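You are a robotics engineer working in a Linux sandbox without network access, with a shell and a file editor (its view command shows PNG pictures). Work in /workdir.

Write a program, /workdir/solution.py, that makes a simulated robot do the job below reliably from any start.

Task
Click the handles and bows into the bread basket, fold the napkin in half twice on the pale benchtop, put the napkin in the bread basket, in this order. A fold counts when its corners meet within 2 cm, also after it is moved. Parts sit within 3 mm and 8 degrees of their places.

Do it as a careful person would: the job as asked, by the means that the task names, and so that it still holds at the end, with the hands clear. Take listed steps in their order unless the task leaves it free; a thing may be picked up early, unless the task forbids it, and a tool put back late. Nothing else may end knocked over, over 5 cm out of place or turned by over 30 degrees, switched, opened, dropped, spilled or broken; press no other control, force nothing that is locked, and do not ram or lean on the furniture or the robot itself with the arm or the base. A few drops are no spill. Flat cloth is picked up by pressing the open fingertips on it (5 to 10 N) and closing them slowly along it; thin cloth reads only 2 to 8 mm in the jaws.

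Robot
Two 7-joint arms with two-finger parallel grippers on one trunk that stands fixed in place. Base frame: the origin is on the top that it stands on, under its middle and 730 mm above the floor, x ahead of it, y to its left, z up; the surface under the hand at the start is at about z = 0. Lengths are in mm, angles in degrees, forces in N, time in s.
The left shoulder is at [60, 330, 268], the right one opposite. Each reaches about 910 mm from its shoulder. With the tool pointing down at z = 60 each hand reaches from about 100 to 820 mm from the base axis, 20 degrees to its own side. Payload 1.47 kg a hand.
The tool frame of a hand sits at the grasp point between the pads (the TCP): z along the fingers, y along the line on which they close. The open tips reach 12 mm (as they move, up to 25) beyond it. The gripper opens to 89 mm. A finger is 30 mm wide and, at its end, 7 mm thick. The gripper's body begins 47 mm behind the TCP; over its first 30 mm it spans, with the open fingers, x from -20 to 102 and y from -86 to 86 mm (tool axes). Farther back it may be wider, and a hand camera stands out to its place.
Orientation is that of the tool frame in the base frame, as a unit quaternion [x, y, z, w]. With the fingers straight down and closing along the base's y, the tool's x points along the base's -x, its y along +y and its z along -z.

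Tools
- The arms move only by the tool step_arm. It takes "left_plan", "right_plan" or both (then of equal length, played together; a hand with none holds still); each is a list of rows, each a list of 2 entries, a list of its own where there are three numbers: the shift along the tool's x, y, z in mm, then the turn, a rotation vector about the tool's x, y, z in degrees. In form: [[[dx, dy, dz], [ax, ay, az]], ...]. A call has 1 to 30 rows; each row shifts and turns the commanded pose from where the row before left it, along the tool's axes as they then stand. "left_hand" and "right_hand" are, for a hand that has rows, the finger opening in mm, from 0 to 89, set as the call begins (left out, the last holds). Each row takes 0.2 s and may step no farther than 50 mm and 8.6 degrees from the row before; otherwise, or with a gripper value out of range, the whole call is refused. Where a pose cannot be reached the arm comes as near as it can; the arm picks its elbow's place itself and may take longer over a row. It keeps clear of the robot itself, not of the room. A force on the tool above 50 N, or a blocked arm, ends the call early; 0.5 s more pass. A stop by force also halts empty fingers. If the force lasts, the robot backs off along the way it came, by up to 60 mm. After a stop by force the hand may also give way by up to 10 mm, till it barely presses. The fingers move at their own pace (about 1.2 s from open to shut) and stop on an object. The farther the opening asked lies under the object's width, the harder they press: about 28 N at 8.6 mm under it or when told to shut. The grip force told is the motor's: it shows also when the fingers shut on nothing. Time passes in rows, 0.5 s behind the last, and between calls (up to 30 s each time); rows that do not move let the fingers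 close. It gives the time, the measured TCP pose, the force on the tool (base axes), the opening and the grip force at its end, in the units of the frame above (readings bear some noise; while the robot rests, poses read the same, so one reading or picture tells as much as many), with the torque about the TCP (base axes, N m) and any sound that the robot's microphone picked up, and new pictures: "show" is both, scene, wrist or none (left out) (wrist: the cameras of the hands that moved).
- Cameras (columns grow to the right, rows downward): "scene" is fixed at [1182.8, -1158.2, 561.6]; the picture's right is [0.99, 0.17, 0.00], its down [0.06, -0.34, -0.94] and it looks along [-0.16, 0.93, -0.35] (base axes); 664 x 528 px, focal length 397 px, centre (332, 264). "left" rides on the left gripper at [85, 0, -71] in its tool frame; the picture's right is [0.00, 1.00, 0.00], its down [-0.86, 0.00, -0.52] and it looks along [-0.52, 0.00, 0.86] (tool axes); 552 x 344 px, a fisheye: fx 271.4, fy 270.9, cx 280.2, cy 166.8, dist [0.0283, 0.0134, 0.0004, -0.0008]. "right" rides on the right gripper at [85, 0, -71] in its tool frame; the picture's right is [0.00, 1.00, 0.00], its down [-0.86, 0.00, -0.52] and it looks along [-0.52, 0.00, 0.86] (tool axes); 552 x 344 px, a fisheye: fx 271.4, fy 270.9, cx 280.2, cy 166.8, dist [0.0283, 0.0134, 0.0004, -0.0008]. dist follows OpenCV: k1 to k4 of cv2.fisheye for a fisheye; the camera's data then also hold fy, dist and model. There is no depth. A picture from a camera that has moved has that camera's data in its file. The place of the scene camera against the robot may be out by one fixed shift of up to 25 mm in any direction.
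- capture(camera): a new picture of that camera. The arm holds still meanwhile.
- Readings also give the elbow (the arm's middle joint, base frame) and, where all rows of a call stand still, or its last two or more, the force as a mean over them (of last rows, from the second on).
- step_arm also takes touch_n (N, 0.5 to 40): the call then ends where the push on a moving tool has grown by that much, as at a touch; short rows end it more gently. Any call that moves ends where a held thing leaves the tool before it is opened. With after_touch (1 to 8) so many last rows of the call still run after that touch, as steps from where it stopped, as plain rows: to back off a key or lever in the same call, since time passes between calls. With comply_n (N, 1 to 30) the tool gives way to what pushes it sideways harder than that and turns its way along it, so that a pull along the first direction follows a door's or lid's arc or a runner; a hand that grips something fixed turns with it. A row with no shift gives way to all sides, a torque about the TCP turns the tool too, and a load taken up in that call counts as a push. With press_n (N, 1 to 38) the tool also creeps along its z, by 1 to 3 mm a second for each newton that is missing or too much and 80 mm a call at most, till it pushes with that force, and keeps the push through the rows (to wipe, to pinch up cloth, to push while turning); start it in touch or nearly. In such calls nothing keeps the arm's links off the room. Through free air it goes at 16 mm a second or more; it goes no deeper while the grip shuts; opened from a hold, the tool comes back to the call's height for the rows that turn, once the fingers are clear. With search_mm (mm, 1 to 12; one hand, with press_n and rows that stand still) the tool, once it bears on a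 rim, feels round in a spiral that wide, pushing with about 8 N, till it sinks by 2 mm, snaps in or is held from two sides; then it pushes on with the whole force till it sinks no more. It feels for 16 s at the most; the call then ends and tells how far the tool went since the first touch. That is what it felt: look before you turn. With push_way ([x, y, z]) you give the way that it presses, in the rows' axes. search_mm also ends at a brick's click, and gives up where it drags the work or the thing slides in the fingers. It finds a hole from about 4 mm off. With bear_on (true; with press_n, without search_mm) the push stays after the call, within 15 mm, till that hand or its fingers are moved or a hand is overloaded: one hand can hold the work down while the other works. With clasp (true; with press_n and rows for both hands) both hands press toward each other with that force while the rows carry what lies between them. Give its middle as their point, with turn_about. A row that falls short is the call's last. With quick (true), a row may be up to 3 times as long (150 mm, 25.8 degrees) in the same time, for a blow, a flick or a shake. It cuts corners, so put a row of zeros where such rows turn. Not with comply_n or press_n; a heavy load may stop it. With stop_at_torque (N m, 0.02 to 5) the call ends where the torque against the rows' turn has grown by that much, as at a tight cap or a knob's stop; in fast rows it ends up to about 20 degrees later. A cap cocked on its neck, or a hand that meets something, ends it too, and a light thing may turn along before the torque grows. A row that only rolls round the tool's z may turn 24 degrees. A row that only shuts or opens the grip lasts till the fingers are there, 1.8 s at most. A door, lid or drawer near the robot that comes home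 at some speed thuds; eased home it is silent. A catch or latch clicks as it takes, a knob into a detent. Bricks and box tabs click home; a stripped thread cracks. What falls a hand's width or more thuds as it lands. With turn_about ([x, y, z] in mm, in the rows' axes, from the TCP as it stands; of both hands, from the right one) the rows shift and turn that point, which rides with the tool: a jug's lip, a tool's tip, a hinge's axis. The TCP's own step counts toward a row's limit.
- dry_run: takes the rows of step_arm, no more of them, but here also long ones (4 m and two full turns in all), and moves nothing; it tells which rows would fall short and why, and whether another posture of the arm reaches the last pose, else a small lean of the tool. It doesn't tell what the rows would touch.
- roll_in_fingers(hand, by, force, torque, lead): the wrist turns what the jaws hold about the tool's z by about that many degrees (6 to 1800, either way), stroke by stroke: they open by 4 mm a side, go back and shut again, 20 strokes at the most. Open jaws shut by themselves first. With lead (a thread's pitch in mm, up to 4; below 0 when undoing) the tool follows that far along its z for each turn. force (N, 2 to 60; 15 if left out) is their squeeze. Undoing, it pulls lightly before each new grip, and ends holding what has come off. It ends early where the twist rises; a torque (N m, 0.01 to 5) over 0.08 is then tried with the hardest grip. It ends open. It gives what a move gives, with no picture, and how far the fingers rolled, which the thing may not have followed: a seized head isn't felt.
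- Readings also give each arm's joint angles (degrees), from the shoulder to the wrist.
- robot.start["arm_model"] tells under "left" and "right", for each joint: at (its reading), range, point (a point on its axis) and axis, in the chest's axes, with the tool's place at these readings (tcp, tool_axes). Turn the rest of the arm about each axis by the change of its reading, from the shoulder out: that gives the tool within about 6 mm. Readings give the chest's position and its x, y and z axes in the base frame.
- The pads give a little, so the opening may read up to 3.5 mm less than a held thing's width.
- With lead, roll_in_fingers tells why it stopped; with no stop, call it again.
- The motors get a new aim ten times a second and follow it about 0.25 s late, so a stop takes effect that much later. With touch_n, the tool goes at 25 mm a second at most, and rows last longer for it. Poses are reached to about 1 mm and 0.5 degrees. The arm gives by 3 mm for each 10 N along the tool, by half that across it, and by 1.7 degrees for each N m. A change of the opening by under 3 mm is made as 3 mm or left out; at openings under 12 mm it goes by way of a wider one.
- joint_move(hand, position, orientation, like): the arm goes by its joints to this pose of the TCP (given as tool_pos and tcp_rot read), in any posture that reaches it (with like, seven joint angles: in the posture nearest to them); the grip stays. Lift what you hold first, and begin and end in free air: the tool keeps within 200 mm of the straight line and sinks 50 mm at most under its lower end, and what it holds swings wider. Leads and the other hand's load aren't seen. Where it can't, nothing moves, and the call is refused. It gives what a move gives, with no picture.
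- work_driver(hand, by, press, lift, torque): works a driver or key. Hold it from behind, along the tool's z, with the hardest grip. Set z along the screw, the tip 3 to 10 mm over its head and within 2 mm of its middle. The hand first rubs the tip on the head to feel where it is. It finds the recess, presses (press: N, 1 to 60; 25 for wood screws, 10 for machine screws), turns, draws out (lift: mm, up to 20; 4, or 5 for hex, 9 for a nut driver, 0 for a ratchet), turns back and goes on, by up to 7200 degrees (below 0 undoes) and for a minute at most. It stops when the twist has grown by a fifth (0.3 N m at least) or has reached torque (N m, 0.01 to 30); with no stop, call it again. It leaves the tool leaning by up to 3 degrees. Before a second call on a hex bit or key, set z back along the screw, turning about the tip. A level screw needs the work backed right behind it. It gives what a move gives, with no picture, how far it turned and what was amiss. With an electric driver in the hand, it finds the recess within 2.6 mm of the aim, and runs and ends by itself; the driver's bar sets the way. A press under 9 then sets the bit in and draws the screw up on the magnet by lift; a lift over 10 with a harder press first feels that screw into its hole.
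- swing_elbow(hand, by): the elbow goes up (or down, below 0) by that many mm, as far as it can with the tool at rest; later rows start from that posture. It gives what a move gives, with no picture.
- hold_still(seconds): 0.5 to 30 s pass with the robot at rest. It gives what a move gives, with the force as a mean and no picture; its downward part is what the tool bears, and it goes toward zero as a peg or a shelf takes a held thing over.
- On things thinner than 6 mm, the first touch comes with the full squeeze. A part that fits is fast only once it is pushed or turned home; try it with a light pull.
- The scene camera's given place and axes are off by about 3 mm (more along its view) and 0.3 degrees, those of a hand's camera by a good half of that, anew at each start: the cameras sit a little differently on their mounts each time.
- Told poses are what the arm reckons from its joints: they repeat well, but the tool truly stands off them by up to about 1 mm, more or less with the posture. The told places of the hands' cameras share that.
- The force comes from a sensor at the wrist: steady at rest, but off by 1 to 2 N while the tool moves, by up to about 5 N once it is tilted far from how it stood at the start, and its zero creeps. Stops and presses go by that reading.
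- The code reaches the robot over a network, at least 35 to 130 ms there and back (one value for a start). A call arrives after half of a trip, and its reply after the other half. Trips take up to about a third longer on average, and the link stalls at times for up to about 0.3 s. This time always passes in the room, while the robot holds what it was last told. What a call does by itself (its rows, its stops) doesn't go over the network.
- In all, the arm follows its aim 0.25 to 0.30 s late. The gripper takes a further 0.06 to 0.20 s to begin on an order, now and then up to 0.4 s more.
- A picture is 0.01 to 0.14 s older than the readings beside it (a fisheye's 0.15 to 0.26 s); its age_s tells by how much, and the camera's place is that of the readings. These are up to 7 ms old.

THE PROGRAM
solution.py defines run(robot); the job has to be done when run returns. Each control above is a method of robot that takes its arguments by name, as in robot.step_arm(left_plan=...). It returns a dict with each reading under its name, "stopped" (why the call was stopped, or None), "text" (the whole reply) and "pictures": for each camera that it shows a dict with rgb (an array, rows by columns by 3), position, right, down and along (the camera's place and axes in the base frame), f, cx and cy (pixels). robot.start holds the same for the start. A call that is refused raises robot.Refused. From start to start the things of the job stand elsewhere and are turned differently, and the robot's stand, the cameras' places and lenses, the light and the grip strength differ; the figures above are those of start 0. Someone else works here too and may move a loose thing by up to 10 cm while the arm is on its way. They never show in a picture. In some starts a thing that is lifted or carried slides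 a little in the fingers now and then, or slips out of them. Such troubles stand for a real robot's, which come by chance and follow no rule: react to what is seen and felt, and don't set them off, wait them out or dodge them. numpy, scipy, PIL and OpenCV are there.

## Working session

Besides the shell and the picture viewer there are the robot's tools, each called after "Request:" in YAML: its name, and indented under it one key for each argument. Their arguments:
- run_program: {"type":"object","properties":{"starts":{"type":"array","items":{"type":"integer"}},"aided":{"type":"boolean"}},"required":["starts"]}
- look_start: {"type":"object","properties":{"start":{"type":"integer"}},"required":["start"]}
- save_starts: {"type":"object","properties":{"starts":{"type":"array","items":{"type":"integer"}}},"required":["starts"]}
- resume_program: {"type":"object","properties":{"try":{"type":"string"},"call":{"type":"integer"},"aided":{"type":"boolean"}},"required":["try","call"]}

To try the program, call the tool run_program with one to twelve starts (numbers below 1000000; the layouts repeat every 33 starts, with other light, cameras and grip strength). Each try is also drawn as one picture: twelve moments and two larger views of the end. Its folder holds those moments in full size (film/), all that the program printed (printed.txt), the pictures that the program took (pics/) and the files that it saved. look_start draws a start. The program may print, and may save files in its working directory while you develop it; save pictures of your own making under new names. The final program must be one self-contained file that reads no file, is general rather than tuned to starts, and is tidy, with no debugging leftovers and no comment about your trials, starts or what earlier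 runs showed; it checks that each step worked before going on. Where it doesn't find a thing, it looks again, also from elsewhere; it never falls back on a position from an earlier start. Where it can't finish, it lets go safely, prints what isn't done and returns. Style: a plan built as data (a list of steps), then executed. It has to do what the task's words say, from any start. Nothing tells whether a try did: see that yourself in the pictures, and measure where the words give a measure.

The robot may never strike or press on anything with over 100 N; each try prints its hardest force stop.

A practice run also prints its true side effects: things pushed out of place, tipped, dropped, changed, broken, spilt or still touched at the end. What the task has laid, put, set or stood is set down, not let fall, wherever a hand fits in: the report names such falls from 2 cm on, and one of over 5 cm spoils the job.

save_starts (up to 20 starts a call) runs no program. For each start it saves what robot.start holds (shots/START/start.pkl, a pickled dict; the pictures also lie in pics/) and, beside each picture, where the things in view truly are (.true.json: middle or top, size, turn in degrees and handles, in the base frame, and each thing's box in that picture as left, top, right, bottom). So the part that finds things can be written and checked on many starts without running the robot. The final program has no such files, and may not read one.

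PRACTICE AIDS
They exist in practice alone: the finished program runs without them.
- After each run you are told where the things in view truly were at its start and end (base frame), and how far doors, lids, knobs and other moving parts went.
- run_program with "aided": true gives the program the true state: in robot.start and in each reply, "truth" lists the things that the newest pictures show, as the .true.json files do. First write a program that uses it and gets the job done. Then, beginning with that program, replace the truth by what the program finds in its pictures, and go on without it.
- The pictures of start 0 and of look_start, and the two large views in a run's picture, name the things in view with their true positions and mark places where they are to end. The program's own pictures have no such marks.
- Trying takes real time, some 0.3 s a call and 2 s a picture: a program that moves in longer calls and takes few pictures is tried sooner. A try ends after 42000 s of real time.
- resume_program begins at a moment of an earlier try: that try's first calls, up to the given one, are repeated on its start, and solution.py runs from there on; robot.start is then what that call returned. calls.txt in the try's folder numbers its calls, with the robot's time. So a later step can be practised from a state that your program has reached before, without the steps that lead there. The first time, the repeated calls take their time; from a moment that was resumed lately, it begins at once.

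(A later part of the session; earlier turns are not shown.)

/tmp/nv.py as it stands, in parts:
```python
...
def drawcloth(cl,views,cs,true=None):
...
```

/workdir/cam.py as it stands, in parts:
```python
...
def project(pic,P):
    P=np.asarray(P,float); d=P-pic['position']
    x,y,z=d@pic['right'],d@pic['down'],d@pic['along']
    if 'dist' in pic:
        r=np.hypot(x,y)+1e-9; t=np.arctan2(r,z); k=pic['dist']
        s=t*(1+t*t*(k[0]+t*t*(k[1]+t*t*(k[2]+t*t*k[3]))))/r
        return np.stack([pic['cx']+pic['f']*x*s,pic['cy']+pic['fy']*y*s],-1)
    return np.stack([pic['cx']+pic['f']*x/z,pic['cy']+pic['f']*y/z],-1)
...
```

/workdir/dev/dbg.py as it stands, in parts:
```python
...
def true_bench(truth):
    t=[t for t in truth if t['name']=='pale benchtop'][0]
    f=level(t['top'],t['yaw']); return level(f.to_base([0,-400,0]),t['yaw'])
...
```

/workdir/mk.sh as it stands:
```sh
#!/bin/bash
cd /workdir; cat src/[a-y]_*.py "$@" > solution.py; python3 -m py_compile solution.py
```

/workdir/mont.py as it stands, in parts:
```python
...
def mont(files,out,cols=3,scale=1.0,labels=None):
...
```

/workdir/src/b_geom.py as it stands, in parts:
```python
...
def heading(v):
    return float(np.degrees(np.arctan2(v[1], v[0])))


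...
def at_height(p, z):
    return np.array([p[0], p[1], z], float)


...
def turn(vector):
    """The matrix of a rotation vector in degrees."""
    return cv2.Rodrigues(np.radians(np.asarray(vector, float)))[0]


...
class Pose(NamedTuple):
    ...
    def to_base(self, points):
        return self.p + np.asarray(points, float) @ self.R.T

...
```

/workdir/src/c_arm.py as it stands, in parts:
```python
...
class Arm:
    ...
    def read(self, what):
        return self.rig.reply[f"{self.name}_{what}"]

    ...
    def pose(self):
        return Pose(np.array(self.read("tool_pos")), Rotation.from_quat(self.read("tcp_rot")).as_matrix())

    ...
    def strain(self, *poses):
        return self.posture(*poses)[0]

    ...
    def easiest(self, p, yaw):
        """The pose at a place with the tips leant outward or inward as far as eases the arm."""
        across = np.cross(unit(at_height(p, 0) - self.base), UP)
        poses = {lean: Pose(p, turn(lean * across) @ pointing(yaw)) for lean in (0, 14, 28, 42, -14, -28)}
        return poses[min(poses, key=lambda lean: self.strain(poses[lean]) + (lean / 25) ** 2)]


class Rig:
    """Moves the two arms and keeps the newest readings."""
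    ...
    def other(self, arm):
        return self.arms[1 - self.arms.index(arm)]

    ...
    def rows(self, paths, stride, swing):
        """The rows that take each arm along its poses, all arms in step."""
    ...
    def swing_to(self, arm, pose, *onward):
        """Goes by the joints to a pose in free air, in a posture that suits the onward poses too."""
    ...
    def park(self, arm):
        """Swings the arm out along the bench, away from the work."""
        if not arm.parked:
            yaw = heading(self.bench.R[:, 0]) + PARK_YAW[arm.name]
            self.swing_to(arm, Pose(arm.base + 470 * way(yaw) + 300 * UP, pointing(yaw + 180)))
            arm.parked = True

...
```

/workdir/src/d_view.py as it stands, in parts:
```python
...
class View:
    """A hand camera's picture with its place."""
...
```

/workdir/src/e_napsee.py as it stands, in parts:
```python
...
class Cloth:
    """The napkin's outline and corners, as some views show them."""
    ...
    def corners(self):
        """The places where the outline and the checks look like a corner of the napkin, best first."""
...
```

Request:
run_program:
  starts: [3,6,14,17,18,20,26,9]
  aided: true

```text
start 3: the program ran to its end; ended at 45 s after 21 calls; force stops 0; side effects: none; picture: runs/019_start3/film.png
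truly, at the start (base frame, mm): rope handle middle [746.0, -386.0, 44.0], turned 132.0 degrees; rope handle middle [713.0, -349.0, 44.0], turned 132.0 degrees; twine bow middle [592.0, -182.0, 14.0], turned -145.0 degrees; twine bow middle [643.0, -358.0, 19.0], turned 178.0 degrees; twine bow middle [545.0, -271.0, 10.0], turned 148.0 degrees; napkin middle [309.0, -266.0, 14.0], its own corners [[435.0, -184.0, 1.0], [382.0, -238.0, 1.0], [155.0, -331.0, 12.0], [348.0, -304.0, 1.0]], 28% lying open; pale benchtop top [276.0, -247.0, 0.0], turned 135.0 degrees; bread basket top [187.0, 103.0, 5.0], turned 135.0 degrees; wound flower pot middle [283.0, -657.0, 38.0], turned 135.0 degrees; handle board middle [673.0, -304.0, 11.0], turned 132.0 degrees; lantern foot middle [389.0, -764.0, 83.0], turned 135.0 degrees; bread basket middle [187.0, 103.0, 23.0], turned 135.0 degrees
truly, at the end (base frame, mm): rope handle middle [746.0, -386.0, 44.0], turned 132.0 degrees; rope handle middle [713.0, -349.0, 44.0], turned 132.0 degrees; twine bow middle [592.0, -182.0, 14.0], turned -145.0 degrees; twine bow middle [643.0, -358.0, 19.0], turned 178.0 degrees; twine bow middle [545.0, -271.0, 10.0], turned 148.0 degrees; napkin middle [486.0, -85.0, 11.0], its own corners [[661.0, -106.0, 12.0], [505.0, -99.0, 1.0], [364.0, 4.0, 1.0], [407.0, -117.0, 1.0]], 31% lying open; pale benchtop top [276.0, -247.0, 0.0], turned 135.0 degrees; bread basket top [187.0, 103.0, 5.0], turned 135.0 degrees; wound flower pot middle [283.0, -657.0, 38.0], turned 135.0 degrees; lantern foot middle [389.0, -764.0, 83.0], turned 135.0 degrees; handle board middle [673.0, -304.0, 11.0], turned 132.0 degrees; bread basket middle [187.0, 103.0, 23.0], turned 135.0 degrees
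  NAP start [[-68, 243, 1], [-69, 319, 1], [26, 545, 12], [-91, 389, 1]] 0.28 top 48.0 sides [76, 246, 195, 148]
corner err [2. 1. 1.] 0.97
('left', 0, (120, 280), (-130, 30)) 0.1
  pinch l t 26.4 z 26.7 o 2.9 -> 2.9 g 13.6 
None []
None []
  NAP kite [[-173, 28, 12], [-57, 133, 1], [115, 160, 1], [-1, 215, 1]] 0.31 top 36.0 sides [157, 175, 128, 254]

start 6: the program ran to its end; ended at 46 s after 20 calls; force stops 0; side effects: none; picture: runs/019_start6/film.png
truly, at the start (base frame, mm): rope handle middle [709.0, -377.0, 44.0], turned 131.0 degrees; rope handle middle [676.0, -339.0, 44.0], turned 131.0 degrees; twine bow middle [619.0, -345.0, 19.0], turned 45.0 degrees; twine bow middle [638.0, -199.0, 19.0], turned -40.0 degrees; twine bow middle [536.0, -182.0, 9.0], turned -7.0 degrees; napkin middle [385.0, -210.0, 15.0], its own corners [[514.0, -141.0, 1.0], [465.0, -172.0, 1.0], [237.0, -257.0, 3.0], [411.0, -240.0, 1.0]], 26% lying open; pale benchtop top [276.0, -247.0, 0.0], turned 135.0 degrees; bread basket top [187.0, 103.0, 5.0], turned 135.0 degrees; handle board middle [637.0, -294.0, 11.0], turned 131.0 degrees; wound flower pot middle [283.0, -657.0, 38.0], turned 135.0 degrees; lantern foot middle [389.0, -764.0, 83.0], turned 135.0 degrees; bread basket middle [187.0, 103.0, 23.0], turned 135.0 degrees
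truly, at the end (base frame, mm): rope handle middle [709.0, -377.0, 44.0], turned 131.0 degrees; rope handle middle [676.0, -339.0, 44.0], turned 131.0 degrees; twine bow middle [619.0, -345.0, 19.0], turned 45.0 degrees; twine bow middle [638.0, -199.0, 19.0], turned -40.0 degrees; twine bow middle [536.0, -182.0, 9.0], turned -7.0 degrees; napkin middle [468.0, -60.0, 5.0], its own corners [[472.0, -275.0, 1.0], [498.0, -15.0, 1.0], [494.0, 113.0, -40.0], [418.0, 10.0, 9.0]], 41% lying open; pale benchtop top [276.0, -247.0, 0.0], turned 135.0 degrees; bread basket top [187.0, 103.0, 5.0], turned 135.0 degrees; wound flower pot middle [283.0, -657.0, 38.0], turned 135.0 degrees; lantern foot middle [389.0, -764.0, 83.0], turned 135.0 degrees; handle board middle [637.0, -294.0, 11.0], turned 131.0 degrees; bread basket middle [187.0, 103.0, 23.0], turned 135.0 degrees
  NAP start [[-93, 157, 1], [-81, 213, 1], [21, 435, 3], [-91, 300, 1]] 0.26 top 60.0 sides [58, 243, 175, 143]
corner err [-1. -2.  1.] 0.95
('left', 0, (120, 40), (-120, 280)) 0.2
  pinch l t 25.4 z 27.5 o 2.1 -> 2.1 g 7.0 
None []
None []
  NAP kite [[-158, 281, 1], [7, 79, 1], [100, -9, -40], [81, 118, 9]] 0.41 top 35.0 sides [261, 134, 137, 290]

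start 14: the program crashed; ended at 12 s after 6 calls; force stops 0; side effects: none; picture: runs/019_start14/film.png
truly, at the start (base frame, mm): rope handle middle [344.0, -665.0, 44.0], turned 103.0 degrees; rope handle middle [332.0, -616.0, 44.0], turned 103.0 degrees; twine bow middle [238.0, -565.0, 14.0], turned -91.0 degrees; twine bow middle [249.0, -427.0, 10.0], turned -38.0 degrees; twine bow middle [326.0, -433.0, 19.0], turned 169.0 degrees; napkin middle [72.0, -180.0, 13.0], its own corners [[213.0, -233.0, 9.0], [148.0, -230.0, 1.0], [-28.0, -67.0, 1.0], [51.0, -247.0, 1.0]], 30% lying open; pale benchtop top [70.0, -220.0, 0.0], turned 90.0 degrees; bread basket top [255.0, 90.0, 5.0], turned 90.0 degrees; bread basket middle [255.0, 90.0, 23.0], turned 90.0 degrees; lantern foot middle [-215.0, -665.0, 83.0], turned 90.0 degrees; handle board middle [319.0, -558.0, 11.0], turned 103.0 degrees
truly, at the end (base frame, mm): rope handle middle [344.0, -665.0, 44.0], turned 103.0 degrees; rope handle middle [332.0, -616.0, 44.0], turned 103.0 degrees; twine bow middle [238.0, -565.0, 14.0], turned -91.0 degrees; twine bow middle [249.0, -427.0, 10.0], turned -38.0 degrees; twine bow middle [326.0, -433.0, 19.0], turned 169.0 degrees; napkin middle [72.0, -180.0, 13.0], its own corners [[213.0, -233.0, 9.0], [148.0, -230.0, 1.0], [-28.0, -67.0, 1.0], [51.0, -247.0, 1.0]], 30% lying open; pale benchtop top [70.0, -220.0, 0.0], turned 90.0 degrees; bread basket top [255.0, 90.0, 5.0], turned 90.0 degrees; handle board middle [319.0, -558.0, 11.0], turned 103.0 degrees
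  NAP start [[-13, 257, 9], [-10, 322, 1], [153, 498, 1], [-27, 419, 1]] 0.3 top 42.0 sides [66, 240, 197, 163]
corner err [ 0. -0. -7.] 0.95
('left', 0, (120, 280), (-130, 30)) 0.6
Traceback (most recent call last):
  File "solution.py", line 590, in run
    rig.travel(arm,P,*path); rig.see(arm); keep(rig,'close')
    ~~~~~~~~~~^^^^^^^^^^^^^
  File "solution.py", line 321, in travel
    self.swing_to(arm, arm.above(*poses), *poses)
    ~~~~~~~~~~~~~^^^^^^^^^^^^^^^^^^^^^^^^^^^^^^^^
  File "solution.py", line 305, in swing_to
    self.call("joint_move", hand=arm.name, position=pose.p.tolist(),
    ~~~~~~~~~^^^^^^^^^^^^^^^^^^^^^^^^^^^^^^^^^^^^^^^^^^^^^^^^^^^^^^^
  File "solution.py", line 231, in call
    raise Setback(f"{control} was refused: {refusal}") from None
<run_path>.Setback: joint_move was refused: it found no way there; nothing moved

start 17: the program ran to its end; ended at 44 s after 21 calls; force stops 0; side effects: none; picture: runs/019_start17/film.png
truly, at the start (base frame, mm): rope handle middle [399.0, -200.0, 44.0], turned 99.0 degrees; rope handle middle [392.0, -151.0, 44.0], turned 99.0 degrees; twine bow middle [305.0, 10.0, 19.0], turned 176.0 degrees; twine bow middle [409.0, -37.0, 25.0], turned 99.0 degrees; twine bow middle [418.0, 35.0, 19.0], turned 180.0 degrees; napkin middle [253.0, 190.0, 14.0], its own corners [[396.0, 155.0, 1.0], [322.0, 159.0, 1.0], [102.0, 259.0, 1.0], [259.0, 126.0, 1.0]], 31% lying open; pale benchtop top [120.0, 230.0, 0.0], turned 90.0 degrees; bread basket top [305.0, 540.0, 5.0], turned 90.0 degrees; bread basket middle [305.0, 540.0, 23.0], turned 90.0 degrees; handle board middle [382.0, -92.0, 11.0], turned 99.0 degrees
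truly, at the end (base frame, mm): rope handle middle [399.0, -200.0, 44.0], turned 99.0 degrees; rope handle middle [392.0, -151.0, 44.0], turned 99.0 degrees; twine bow middle [305.0, 10.0, 19.0], turned 176.0 degrees; twine bow middle [409.0, -37.0, 25.0], turned 99.0 degrees; twine bow middle [418.0, 35.0, 19.0], turned 180.0 degrees; napkin middle [378.0, 191.0, 14.0], its own corners [[505.0, 77.0, 16.0], [422.0, 183.0, 1.0], [306.0, 362.0, 1.0], [335.0, 237.0, 2.0]], 33% lying open; pale benchtop top [120.0, 230.0, 0.0], turned 90.0 degrees; bread basket top [305.0, 540.0, 5.0], turned 90.0 degrees; dyed twine ball middle [-105.0, 795.0, 31.0], turned -50.0 degrees; bread basket middle [305.0, 540.0, 23.0], turned 90.0 degrees
  NAP start [[-75, 124, 1], [-71, 198, 1], [29, 418, 1], [-104, 261, 1]] 0.31 top 44.0 sides [74, 242, 206, 140]
corner err [-2. -2.  1.] 0.98
('right', 180, (120, 280), (-130, 30)) 0.3
  pinch r t 25.0 z 27.2 o 2.7 -> 2.7 g 10.8 
None []
None []
  NAP kite [[-153, 15, 16], [-47, 98, 1], [132, 214, 1], [7, 185, 2]] 0.33 top 47.0 sides [135, 213, 128, 234]

start 18: the program crashed; ended at 12 s after 6 calls; force stops 0; side effects: none; picture: runs/019_start18/film.png
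truly, at the start (base frame, mm): rope handle middle [329.0, -607.0, 44.0], turned 88.0 degrees; rope handle middle [331.0, -557.0, 44.0], turned 88.0 degrees; twine bow middle [326.0, -526.0, 19.0], turned 7.0 degrees; twine bow middle [378.0, -370.0, 19.0], turned 17.0 degrees; twine bow middle [310.0, -363.0, 19.0], turned 42.0 degrees; napkin middle [131.0, -168.0, 16.0], its own corners [[252.0, -235.0, 1.0], [198.0, -221.0, 1.0], [-18.0, -93.0, 1.0], [117.0, -208.0, 9.0]], 26% lying open; pale benchtop top [120.0, -170.0, 0.0], turned 90.0 degrees; bread basket top [305.0, 140.0, 5.0], turned 90.0 degrees; handle board middle [333.0, -497.0, 11.0], turned 88.0 degrees; bread basket middle [305.0, 140.0, 23.0], turned 90.0 degrees
truly, at the end (base frame, mm): rope handle middle [329.0, -607.0, 44.0], turned 88.0 degrees; rope handle middle [331.0, -557.0, 44.0], turned 88.0 degrees; twine bow middle [326.0, -526.0, 19.0], turned 7.0 degrees; twine bow middle [378.0, -370.0, 19.0], turned 17.0 degrees; twine bow middle [310.0, -363.0, 19.0], turned 42.0 degrees; napkin middle [131.0, -168.0, 16.0], its own corners [[252.0, -235.0, 1.0], [198.0, -221.0, 1.0], [-18.0, -93.0, 1.0], [117.0, -208.0, 9.0]], 26% lying open; pale benchtop top [120.0, -170.0, 0.0], turned 90.0 degrees; bread basket top [305.0, 140.0, 5.0], turned 90.0 degrees; handle board middle [333.0, -497.0, 11.0], turned 88.0 degrees
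  NAP start [[-65, 268, 1], [-51, 322, 1], [77, 538, 1], [-38, 403, 9]] 0.26 top 46.0 sides [56, 251, 178, 138]
corner err [4. 2. 1.] 0.96
('left', 0, (120, 40), (-120, 280)) 0.2
Traceback (most recent call last):
  File "solution.py", line 590, in run
    rig.travel(arm,P,*path); rig.see(arm); keep(rig,'close')
    ~~~~~~~~~~^^^^^^^^^^^^^
  File "solution.py", line 321, in travel
    self.swing_to(arm, arm.above(*poses), *poses)
    ~~~~~~~~~~~~~^^^^^^^^^^^^^^^^^^^^^^^^^^^^^^^^
  File "solution.py", line 305, in swing_to
    self.call("joint_move", hand=arm.name, position=pose.p.tolist(),
    ~~~~~~~~~^^^^^^^^^^^^^^^^^^^^^^^^^^^^^^^^^^^^^^^^^^^^^^^^^^^^^^^
  File "solution.py", line 231, in call
    raise Setback(f"{control} was refused: {refusal}") from None
<run_path>.Setback: joint_move was refused: it found no way there; nothing moved

start 20: the program ran to its end; ended at 46 s after 20 calls; force stops 0; side effects: none; picture: runs/019_start20/film.png
truly, at the start (base frame, mm): rope handle middle [370.0, -499.0, 44.0], turned 86.0 degrees; rope handle middle [374.0, -449.0, 44.0], turned 86.0 degrees; twine bow middle [415.0, -258.0, 16.0], turned -160.0 degrees; twine bow middle [417.0, -341.0, 25.0], turned 86.0 degrees; twine bow middle [346.0, -246.0, 10.0], turned -64.0 degrees; napkin middle [241.0, -78.0, 14.0], its own corners [[370.0, -173.0, 1.0], [303.0, -131.0, 1.0], [110.0, 34.0, 1.0], [184.0, -138.0, 1.0]], 29% lying open; pale benchtop top [120.0, -70.0, 0.0], turned 90.0 degrees; bread basket top [305.0, 240.0, 5.0], turned 90.0 degrees; bread basket middle [305.0, 240.0, 23.0], turned 90.0 degrees; handle board middle [378.0, -389.0, 11.0], turned 86.0 degrees
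truly, at the end (base frame, mm): rope handle middle [370.0, -499.0, 44.0], turned 86.0 degrees; rope handle middle [374.0, -449.0, 44.0], turned 86.0 degrees; twine bow middle [415.0, -258.0, 16.0], turned -160.0 degrees; twine bow middle [417.0, -341.0, 25.0], turned 86.0 degrees; twine bow middle [346.0, -246.0, 10.0], turned -64.0 degrees; napkin middle [351.0, -59.0, 10.0], its own corners [[514.0, -206.0, 1.0], [359.0, 25.0, 1.0], [284.0, 81.0, 1.0], [310.0, -82.0, 3.0]], 37% lying open; pale benchtop top [120.0, -70.0, 0.0], turned 90.0 degrees; bread basket top [305.0, 240.0, 5.0], turned 90.0 degrees; bread basket middle [305.0, 240.0, 23.0], turned 90.0 degrees
  NAP start [[-103, 150, 1], [-61, 217, 1], [104, 410, 1], [-68, 336, 1]] 0.29 top 50.0 sides [79, 254, 187, 189]
corner err [-1. -2.  1.] 0.98
('left', 0, (120, 280), (-130, 30)) 0.2
  pinch l t 25.6 z 26.5 o 2.8 -> 1.9 g 3.5 
None []
None []
  NAP kite [[-136, 6, 1], [95, 161, 1], [151, 236, 1], [-12, 210, 3]] 0.37 top 34.0 sides [278, 94, 165, 239]

start 26: the program ran to its end; ended at 40 s after 20 calls; force stops 0; side effects: none; picture: runs/019_start26/film.png
truly, at the start (base frame, mm): rope handle middle [748.0, -373.0, 44.0], turned 137.0 degrees; rope handle middle [711.0, -339.0, 44.0], turned 137.0 degrees; twine bow middle [551.0, -219.0, 16.0], turned 137.0 degrees; twine bow middle [694.0, -302.0, 19.0], turned 51.0 degrees; twine bow middle [622.0, -150.0, 14.0], turned -175.0 degrees; napkin middle [284.0, -130.0, 11.0], its own corners [[433.0, -96.0, 1.0], [372.0, -124.0, 1.0], [117.0, -152.0, 1.0], [305.0, -188.0, 1.0]], 27% lying open; pale benchtop top [276.0, -247.0, 0.0], turned 135.0 degrees; bread basket top [187.0, 103.0, 5.0], turned 135.0 degrees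; bread basket middle [187.0, 103.0, 23.0], turned 135.0 degrees; wound flower pot middle [283.0, -657.0, 38.0], turned 135.0 degrees; handle board middle [667.0, -299.0, 11.0], turned 137.0 degrees
truly, at the end (base frame, mm): rope handle middle [748.0, -373.0, 44.0], turned 137.0 degrees; rope handle middle [711.0, -339.0, 44.0], turned 137.0 degrees; twine bow middle [551.0, -219.0, 16.0], turned 137.0 degrees; twine bow middle [694.0, -302.0, 19.0], turned 51.0 degrees; twine bow middle [622.0, -150.0, 14.0], turned -175.0 degrees; napkin middle [443.0, -65.0, 7.0], its own corners [[453.0, -285.0, 2.0], [484.0, -20.0, 1.0], [367.0, 109.0, 1.0], [465.0, 18.0, 7.0]], 49% lying open; pale benchtop top [276.0, -247.0, 0.0], turned 135.0 degrees; bread basket top [187.0, 103.0, 5.0], turned 135.0 degrees; wound flower pot middle [283.0, -657.0, 38.0], turned 135.0 degrees; lantern foot middle [389.0, -764.0, 83.0], turned 135.0 degrees; handle board middle [667.0, -299.0, 11.0], turned 137.0 degrees; bread basket middle [187.0, 103.0, 23.0], turned 135.0 degrees
  NAP start [[-4, 182, 1], [19, 245, 1], [180, 445, 1], [21, 338, 1]] 0.27 top 42.0 sides [67, 257, 191, 158]
corner err [-2. -0.  1.] 0.97
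('left', 0, (120, 40), (-120, 280)) 0.1
  pinch l t 21.2 z 27.3 o 1.6 -> 1.6 g 27.5 
None []
None []
  NAP kite [[-152, 302, 2], [13, 92, 1], [187, 84, 1], [54, 79, 7]] 0.49 top 30.0 sides [267, 174, 134, 303]

start 9: the program ran to its end; ended at 46 s after 20 calls; force stops 0; side effects: none; picture: runs/019_start9/film.png
truly, at the start (base frame, mm): rope handle middle [755.0, -378.0, 44.0], turned 133.0 degrees; rope handle middle [721.0, -341.0, 44.0], turned 133.0 degrees; twine bow middle [598.0, -181.0, 10.0], turned 100.0 degrees; twine bow middle [732.0, -292.0, 19.0], turned -109.0 degrees; twine bow middle [605.0, -322.0, 11.0], turned 133.0 degrees; napkin middle [324.0, -122.0, 14.0], its own corners [[468.0, -103.0, 2.0], [411.0, -124.0, 1.0], [164.0, -89.0, 2.0], [318.0, -154.0, 1.0]], 31% lying open; pale benchtop top [276.0, -247.0, 0.0], turned 135.0 degrees; bread basket top [187.0, 103.0, 5.0], turned 135.0 degrees; handle board middle [680.0, -298.0, 11.0], turned 133.0 degrees; bread basket middle [187.0, 103.0, 23.0], turned 135.0 degrees; wound flower pot middle [283.0, -657.0, 38.0], turned 135.0 degrees
truly, at the end (base frame, mm): rope handle middle [755.0, -378.0, 44.0], turned 133.0 degrees; rope handle middle [721.0, -341.0, 44.0], turned 133.0 degrees; twine bow middle [598.0, -181.0, 10.0], turned 100.0 degrees; twine bow middle [732.0, -292.0, 19.0], turned -109.0 degrees; twine bow middle [605.0, -322.0, 11.0], turned 133.0 degrees; napkin middle [450.0, -61.0, 8.0], its own corners [[456.0, -277.0, 7.0], [435.0, -46.0, 0.0], [417.0, 125.0, 1.0], [506.0, -6.0, 3.0]], 45% lying open; pale benchtop top [276.0, -247.0, 0.0], turned 135.0 degrees; bread basket top [187.0, 103.0, 5.0], turned 135.0 degrees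; wound flower pot middle [283.0, -657.0, 38.0], turned 135.0 degrees; lantern foot middle [389.0, -764.0, 83.0], turned 135.0 degrees; bread basket middle [187.0, 103.0, 23.0], turned 135.0 degrees; handle board middle [680.0, -298.0, 11.0], turned 133.0 degrees
  NAP start [[-34, 162, 2], [-8, 218, 1], [191, 367, 2], [36, 305, 1]] 0.31 top 39.0 sides [61, 249, 167, 158]
corner err [4. 2. 0.] 0.96
('left', 0, (120, 40), (-120, 280)) 0.1
  pinch l t 25.2 z 26.3 o 2.3 -> 2.3 g 12.6 
None []
None []
  NAP kite [[-148, 294, 7], [30, 145, 0], [163, 37, 1], [8, 67, 3]] 0.45 top 30.0 sides [232, 172, 158, 276]
```

```bash
cd /workdir && cat > /tmp/nv2.py <<'E'
import sys; sys.path.insert(0,'/tmp')
from nv import *
ims=[];lab=[]
for f in sorted(glob.glob(f'runs/{sys.argv[1]}_start*/log.pkl')):
    L=[e for e in pickle.load(open(f,'rb')) if e['tag']==sys.argv[2]]
    if not L: continue
    t=[t for t in L[-1]['truth'] if t['name']=='napkin'][0]; c=np.array(t['own_corners']); B=Pose(*L[0]['bench'])
    V=[View(e['pic']) for e in L[-2:]]
    cl=Cloth(V,Pose(B.to_base([0,190,0]),B.R),(520,460)); cs=[k for k in cl.corners() if k.score>.9]
    ims.append(drawcloth(cl,V,cs,c)); lab.append(f[9:-8])
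mont(ims,'v/a.png',3,1.45,lab)
E
python3 /tmp/nv2.py 019 kite
```

```text
(no output)
```

View /workdir/v/a.png

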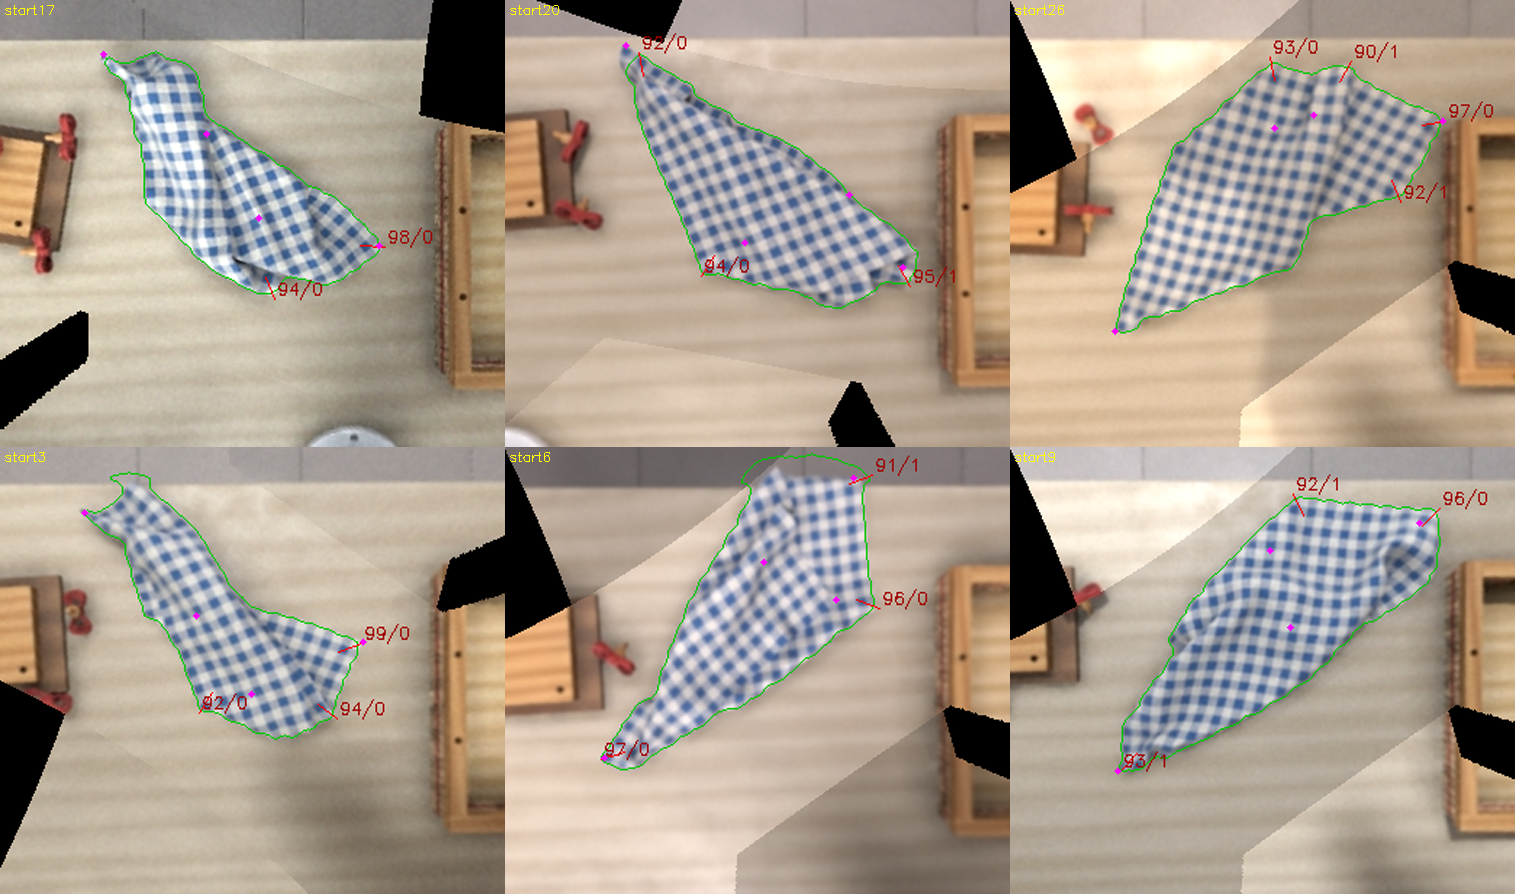

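```bash
cd /workdir
cat > dev/m3.py <<'E'
def run(robot):
    rig=Rig(robot); T=robot.start['truth']; rig.bench=true_bench(T); L,R=rig.arms; by=heading(rig.bench.R[:,0])
    rng=np.random.default_rng(int(abs(robot.start['right_tool_pos'][0])*10)); D=[]
    W=lambda u,v,z: rig.bench.to_base([u,v,z])
    def rand_pose(arm,lo,hi):
        for i in range(200):
            p=W(rng.uniform(lo,hi),rng.uniform(20,300),rng.uniform(170,260)); P=arm.easiest(p,rng.uniform(0,360))
            if arm.strain(P)<1.5: return P
    for it in range(10):
        X=rig.arms[it%2]; Y=rig.other(X); s=1 if X is L else -1
        try:
            rig.park(X)
            if it<4: rig.park(Y)
            else:
                P=rand_pose(Y,*sorted((-s*200,-s*20)))
                if P is None: continue
                rig.swing_to(Y,P)
            P=rand_pose(X,*sorted((s*130,s*330))) if it>=4 else rand_pose(X,-150,300)
            if P is None: continue
            rig.swing_to(X,P)
        except Setback as e: continue
        for k in range(22):
            c=[Y.base,np.zeros(3)][k%2] if it<4 else Y.pose.p
            g=at_height(c+rng.normal(0,45,3),rng.uniform(30,330) if it<4 else c[2]+rng.uniform(-100,100))
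            G=Pose(g,turn([0,0,rng.uniform(-50,50)])@X.pose.R)
            t=robot.dry_run(**{X.name+'_plan':rig.rows({X:[G]},25,360)[X][:30]})['text']
            D.append(dict(X=X.name,qx=X.read('joint angles'),qy=Y.read('joint angles'),P=tuple(X.pose),G=tuple(G),n=len(rig.rows({X:[G]},25,360)[X]),text=t))
    pickle.dump(D,open('dry.pkl','wb')); print(len(D))
E
./mk.sh dev/dbg.py dev/m3.py; python3 - <<'E'
import pickle,numpy as np,cv2
from cam import *; from mont import mont
ims=[]
for s in (2,20,17,7):
    p=pickle.load(open(f'shots/{s}/start.pkl','rb'))['pictures']['scene']; im=cv2.resize(p['rgb'][...,::-1],None,fx=2,fy=2,interpolation=cv2.INTER_CUBIC)
    for x in (0,-100,-200,-300):
        for z in range(0,801,100):
            cv2.circle(im,tuple((project(p,[x,0,z])*2+.5).astype(int)),2,(0,0,255) if x==0 else (0,255,0),-1)
    c=(project(p,[-80,0,300])*2).astype(int); im=cv2.copyMakeBorder(im,300,300,300,300,0)
    ims.append(im[c[1]+20:c[1]+580,c[0]+110:c[0]+490])
mont(ims,'v/a.png',4,1)
E
```

```text
(no output)
```

View /workdir/v/a.png

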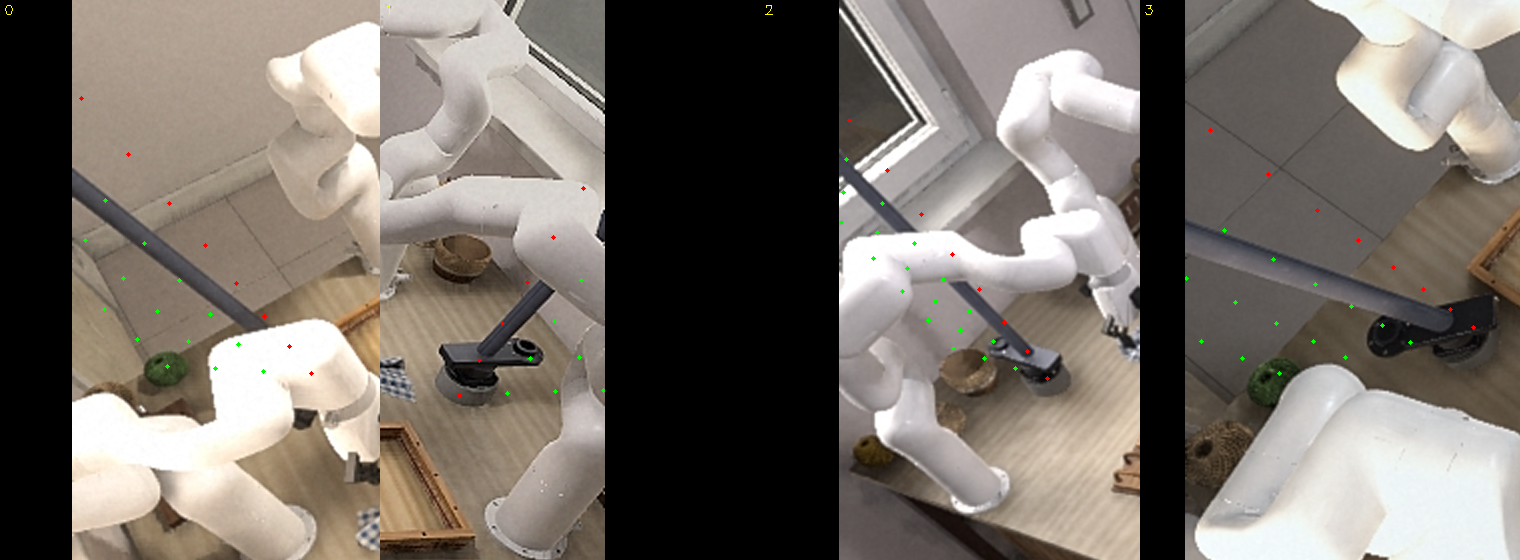

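Request:
run_program:
  starts: [0,14,20,4]
  aided: true

```text
start 0: the program ran to its end; ended at 101 s after 246 calls; force stops 0; side effects: none; picture: runs/020_start0/film.png
truly, at the start (base frame, mm): rope handle middle [727.0, -399.0, 44.0], turned 127.0 degrees; rope handle middle [697.0, -359.0, 44.0], turned 127.0 degrees; twine bow middle [600.0, -175.0, 10.0], turned -1.0 degrees; twine bow middle [540.0, -291.0, 14.0], turned -55.0 degrees; twine bow middle [633.0, -356.0, 19.0], turned -54.0 degrees; napkin middle [361.0, -149.0, 13.0], its own corners [[512.0, -134.0, 2.0], [431.0, -145.0, 1.0], [192.0, -148.0, 1.0], [344.0, -217.0, 1.0]], 29% lying open; pale benchtop top [276.0, -247.0, 0.0], turned 135.0 degrees; bread basket top [187.0, 103.0, 5.0], turned 135.0 degrees; handle board middle [661.0, -311.0, 11.0], turned 127.0 degrees; wound flower pot middle [283.0, -657.0, 38.0], turned 135.0 degrees; bread basket middle [187.0, 103.0, 23.0], turned 135.0 degrees
truly, at the end (base frame, mm): rope handle middle [727.0, -399.0, 44.0], turned 127.0 degrees; rope handle middle [697.0, -359.0, 44.0], turned 127.0 degrees; twine bow middle [600.0, -175.0, 10.0], turned -1.0 degrees; twine bow middle [540.0, -291.0, 14.0], turned -55.0 degrees; twine bow middle [633.0, -356.0, 19.0], turned -54.0 degrees; napkin middle [361.0, -149.0, 13.0], its own corners [[512.0, -134.0, 2.0], [431.0, -145.0, 1.0], [192.0, -148.0, 1.0], [344.0, -217.0, 1.0]], 29% lying open; pale benchtop top [276.0, -247.0, 0.0], turned 135.0 degrees; bread basket top [187.0, 103.0, 5.0], turned 135.0 degrees; handle board middle [661.0, -311.0, 11.0], turned 127.0 degrees; bread basket middle [187.0, 103.0, 23.0], turned 135.0 degrees
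220

start 14: the program ran to its end; ended at 116 s after 246 calls; force stops 0; side effects: none; picture: runs/020_start14/film.png
truly, at the start (base frame, mm): rope handle middle [344.0, -665.0, 44.0], turned 103.0 degrees; rope handle middle [332.0, -616.0, 44.0], turned 103.0 degrees; twine bow middle [238.0, -565.0, 14.0], turned -91.0 degrees; twine bow middle [249.0, -427.0, 10.0], turned -38.0 degrees; twine bow middle [326.0, -433.0, 19.0], turned 169.0 degrees; napkin middle [72.0, -180.0, 13.0], its own corners [[213.0, -233.0, 9.0], [148.0, -230.0, 1.0], [-28.0, -67.0, 1.0], [51.0, -247.0, 1.0]], 30% lying open; pale benchtop top [70.0, -220.0, 0.0], turned 90.0 degrees; bread basket top [255.0, 90.0, 5.0], turned 90.0 degrees; bread basket middle [255.0, 90.0, 23.0], turned 90.0 degrees; lantern foot middle [-215.0, -665.0, 83.0], turned 90.0 degrees; handle board middle [319.0, -558.0, 11.0], turned 103.0 degrees
truly, at the end (base frame, mm): rope handle middle [344.0, -665.0, 44.0], turned 103.0 degrees; rope handle middle [332.0, -616.0, 44.0], turned 103.0 degrees; twine bow middle [238.0, -565.0, 14.0], turned -91.0 degrees; twine bow middle [249.0, -427.0, 10.0], turned -38.0 degrees; twine bow middle [326.0, -433.0, 19.0], turned 169.0 degrees; napkin middle [72.0, -180.0, 13.0], its own corners [[213.0, -233.0, 9.0], [148.0, -230.0, 1.0], [-28.0, -67.0, 1.0], [51.0, -247.0, 1.0]], 30% lying open; pale benchtop top [70.0, -220.0, 0.0], turned 90.0 degrees; bread basket top [255.0, 90.0, 5.0], turned 90.0 degrees; handle board middle [319.0, -558.0, 11.0], turned 103.0 degrees; bread basket middle [255.0, 90.0, 23.0], turned 90.0 degrees
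220

start 20: the program ran to its end; ended at 109 s after 246 calls; force stops 0; side effects: none; picture: runs/020_start20/film.png
truly, at the start (base frame, mm): rope handle middle [370.0, -499.0, 44.0], turned 86.0 degrees; rope handle middle [374.0, -449.0, 44.0], turned 86.0 degrees; twine bow middle [415.0, -258.0, 16.0], turned -160.0 degrees; twine bow middle [417.0, -341.0, 25.0], turned 86.0 degrees; twine bow middle [346.0, -246.0, 10.0], turned -64.0 degrees; napkin middle [241.0, -78.0, 14.0], its own corners [[370.0, -173.0, 1.0], [303.0, -131.0, 1.0], [110.0, 34.0, 1.0], [184.0, -138.0, 1.0]], 29% lying open; pale benchtop top [120.0, -70.0, 0.0], turned 90.0 degrees; bread basket top [305.0, 240.0, 5.0], turned 90.0 degrees; bread basket middle [305.0, 240.0, 23.0], turned 90.0 degrees; handle board middle [378.0, -389.0, 11.0], turned 86.0 degrees
truly, at the end (base frame, mm): rope handle middle [370.0, -499.0, 44.0], turned 86.0 degrees; rope handle middle [374.0, -449.0, 44.0], turned 86.0 degrees; twine bow middle [415.0, -258.0, 16.0], turned -160.0 degrees; twine bow middle [417.0, -341.0, 25.0], turned 86.0 degrees; twine bow middle [346.0, -246.0, 10.0], turned -64.0 degrees; napkin middle [241.0, -78.0, 14.0], its own corners [[370.0, -173.0, 1.0], [303.0, -131.0, 1.0], [110.0, 34.0, 1.0], [184.0, -138.0, 1.0]], 29% lying open; pale benchtop top [120.0, -70.0, 0.0], turned 90.0 degrees; bread basket top [305.0, 240.0, 5.0], turned 90.0 degrees; handle board middle [378.0, -389.0, 11.0], turned 86.0 degrees; bread basket middle [305.0, 240.0, 23.0], turned 90.0 degrees
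220

start 4: the program ran to its end; ended at 97 s after 246 calls; force stops 0; side effects: none; picture: runs/020_start4/film.png
truly, at the start (base frame, mm): rope handle middle [410.0, -567.0, 44.0], turned 91.0 degrees; rope handle middle [409.0, -517.0, 44.0], turned 91.0 degrees; twine bow middle [339.0, -362.0, 17.0], turned -45.0 degrees; twine bow middle [473.0, -417.0, 19.0], turned -103.0 degrees; twine bow middle [445.0, -322.0, 19.0], turned -47.0 degrees; napkin middle [241.0, -151.0, 15.0], its own corners [[370.0, -219.0, 1.0], [311.0, -204.0, 1.0], [131.0, -47.0, 1.0], [212.0, -187.0, 7.0]], 24% lying open; pale benchtop top [170.0, -120.0, 0.0], turned 90.0 degrees; bread basket top [355.0, 190.0, 5.0], turned 90.0 degrees; handle board middle [408.0, -457.0, 11.0], turned 91.0 degrees; bread basket middle [355.0, 190.0, 23.0], turned 90.0 degrees
truly, at the end (base frame, mm): rope handle middle [410.0, -567.0, 44.0], turned 91.0 degrees; rope handle middle [409.0, -517.0, 44.0], turned 91.0 degrees; twine bow middle [339.0, -362.0, 17.0], turned -45.0 degrees; twine bow middle [473.0, -417.0, 19.0], turned -103.0 degrees; twine bow middle [445.0, -322.0, 19.0], turned -47.0 degrees; napkin middle [241.0, -151.0, 15.0], its own corners [[370.0, -219.0, 1.0], [311.0, -204.0, 1.0], [131.0, -47.0, 1.0], [212.0, -187.0, 7.0]], 24% lying open; pale benchtop top [170.0, -120.0, 0.0], turned 90.0 degrees; bread basket top [355.0, 190.0, 5.0], turned 90.0 degrees; bread basket middle [355.0, 190.0, 23.0], turned 90.0 degrees; handle board middle [408.0, -457.0, 11.0], turned 91.0 degrees
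220
```

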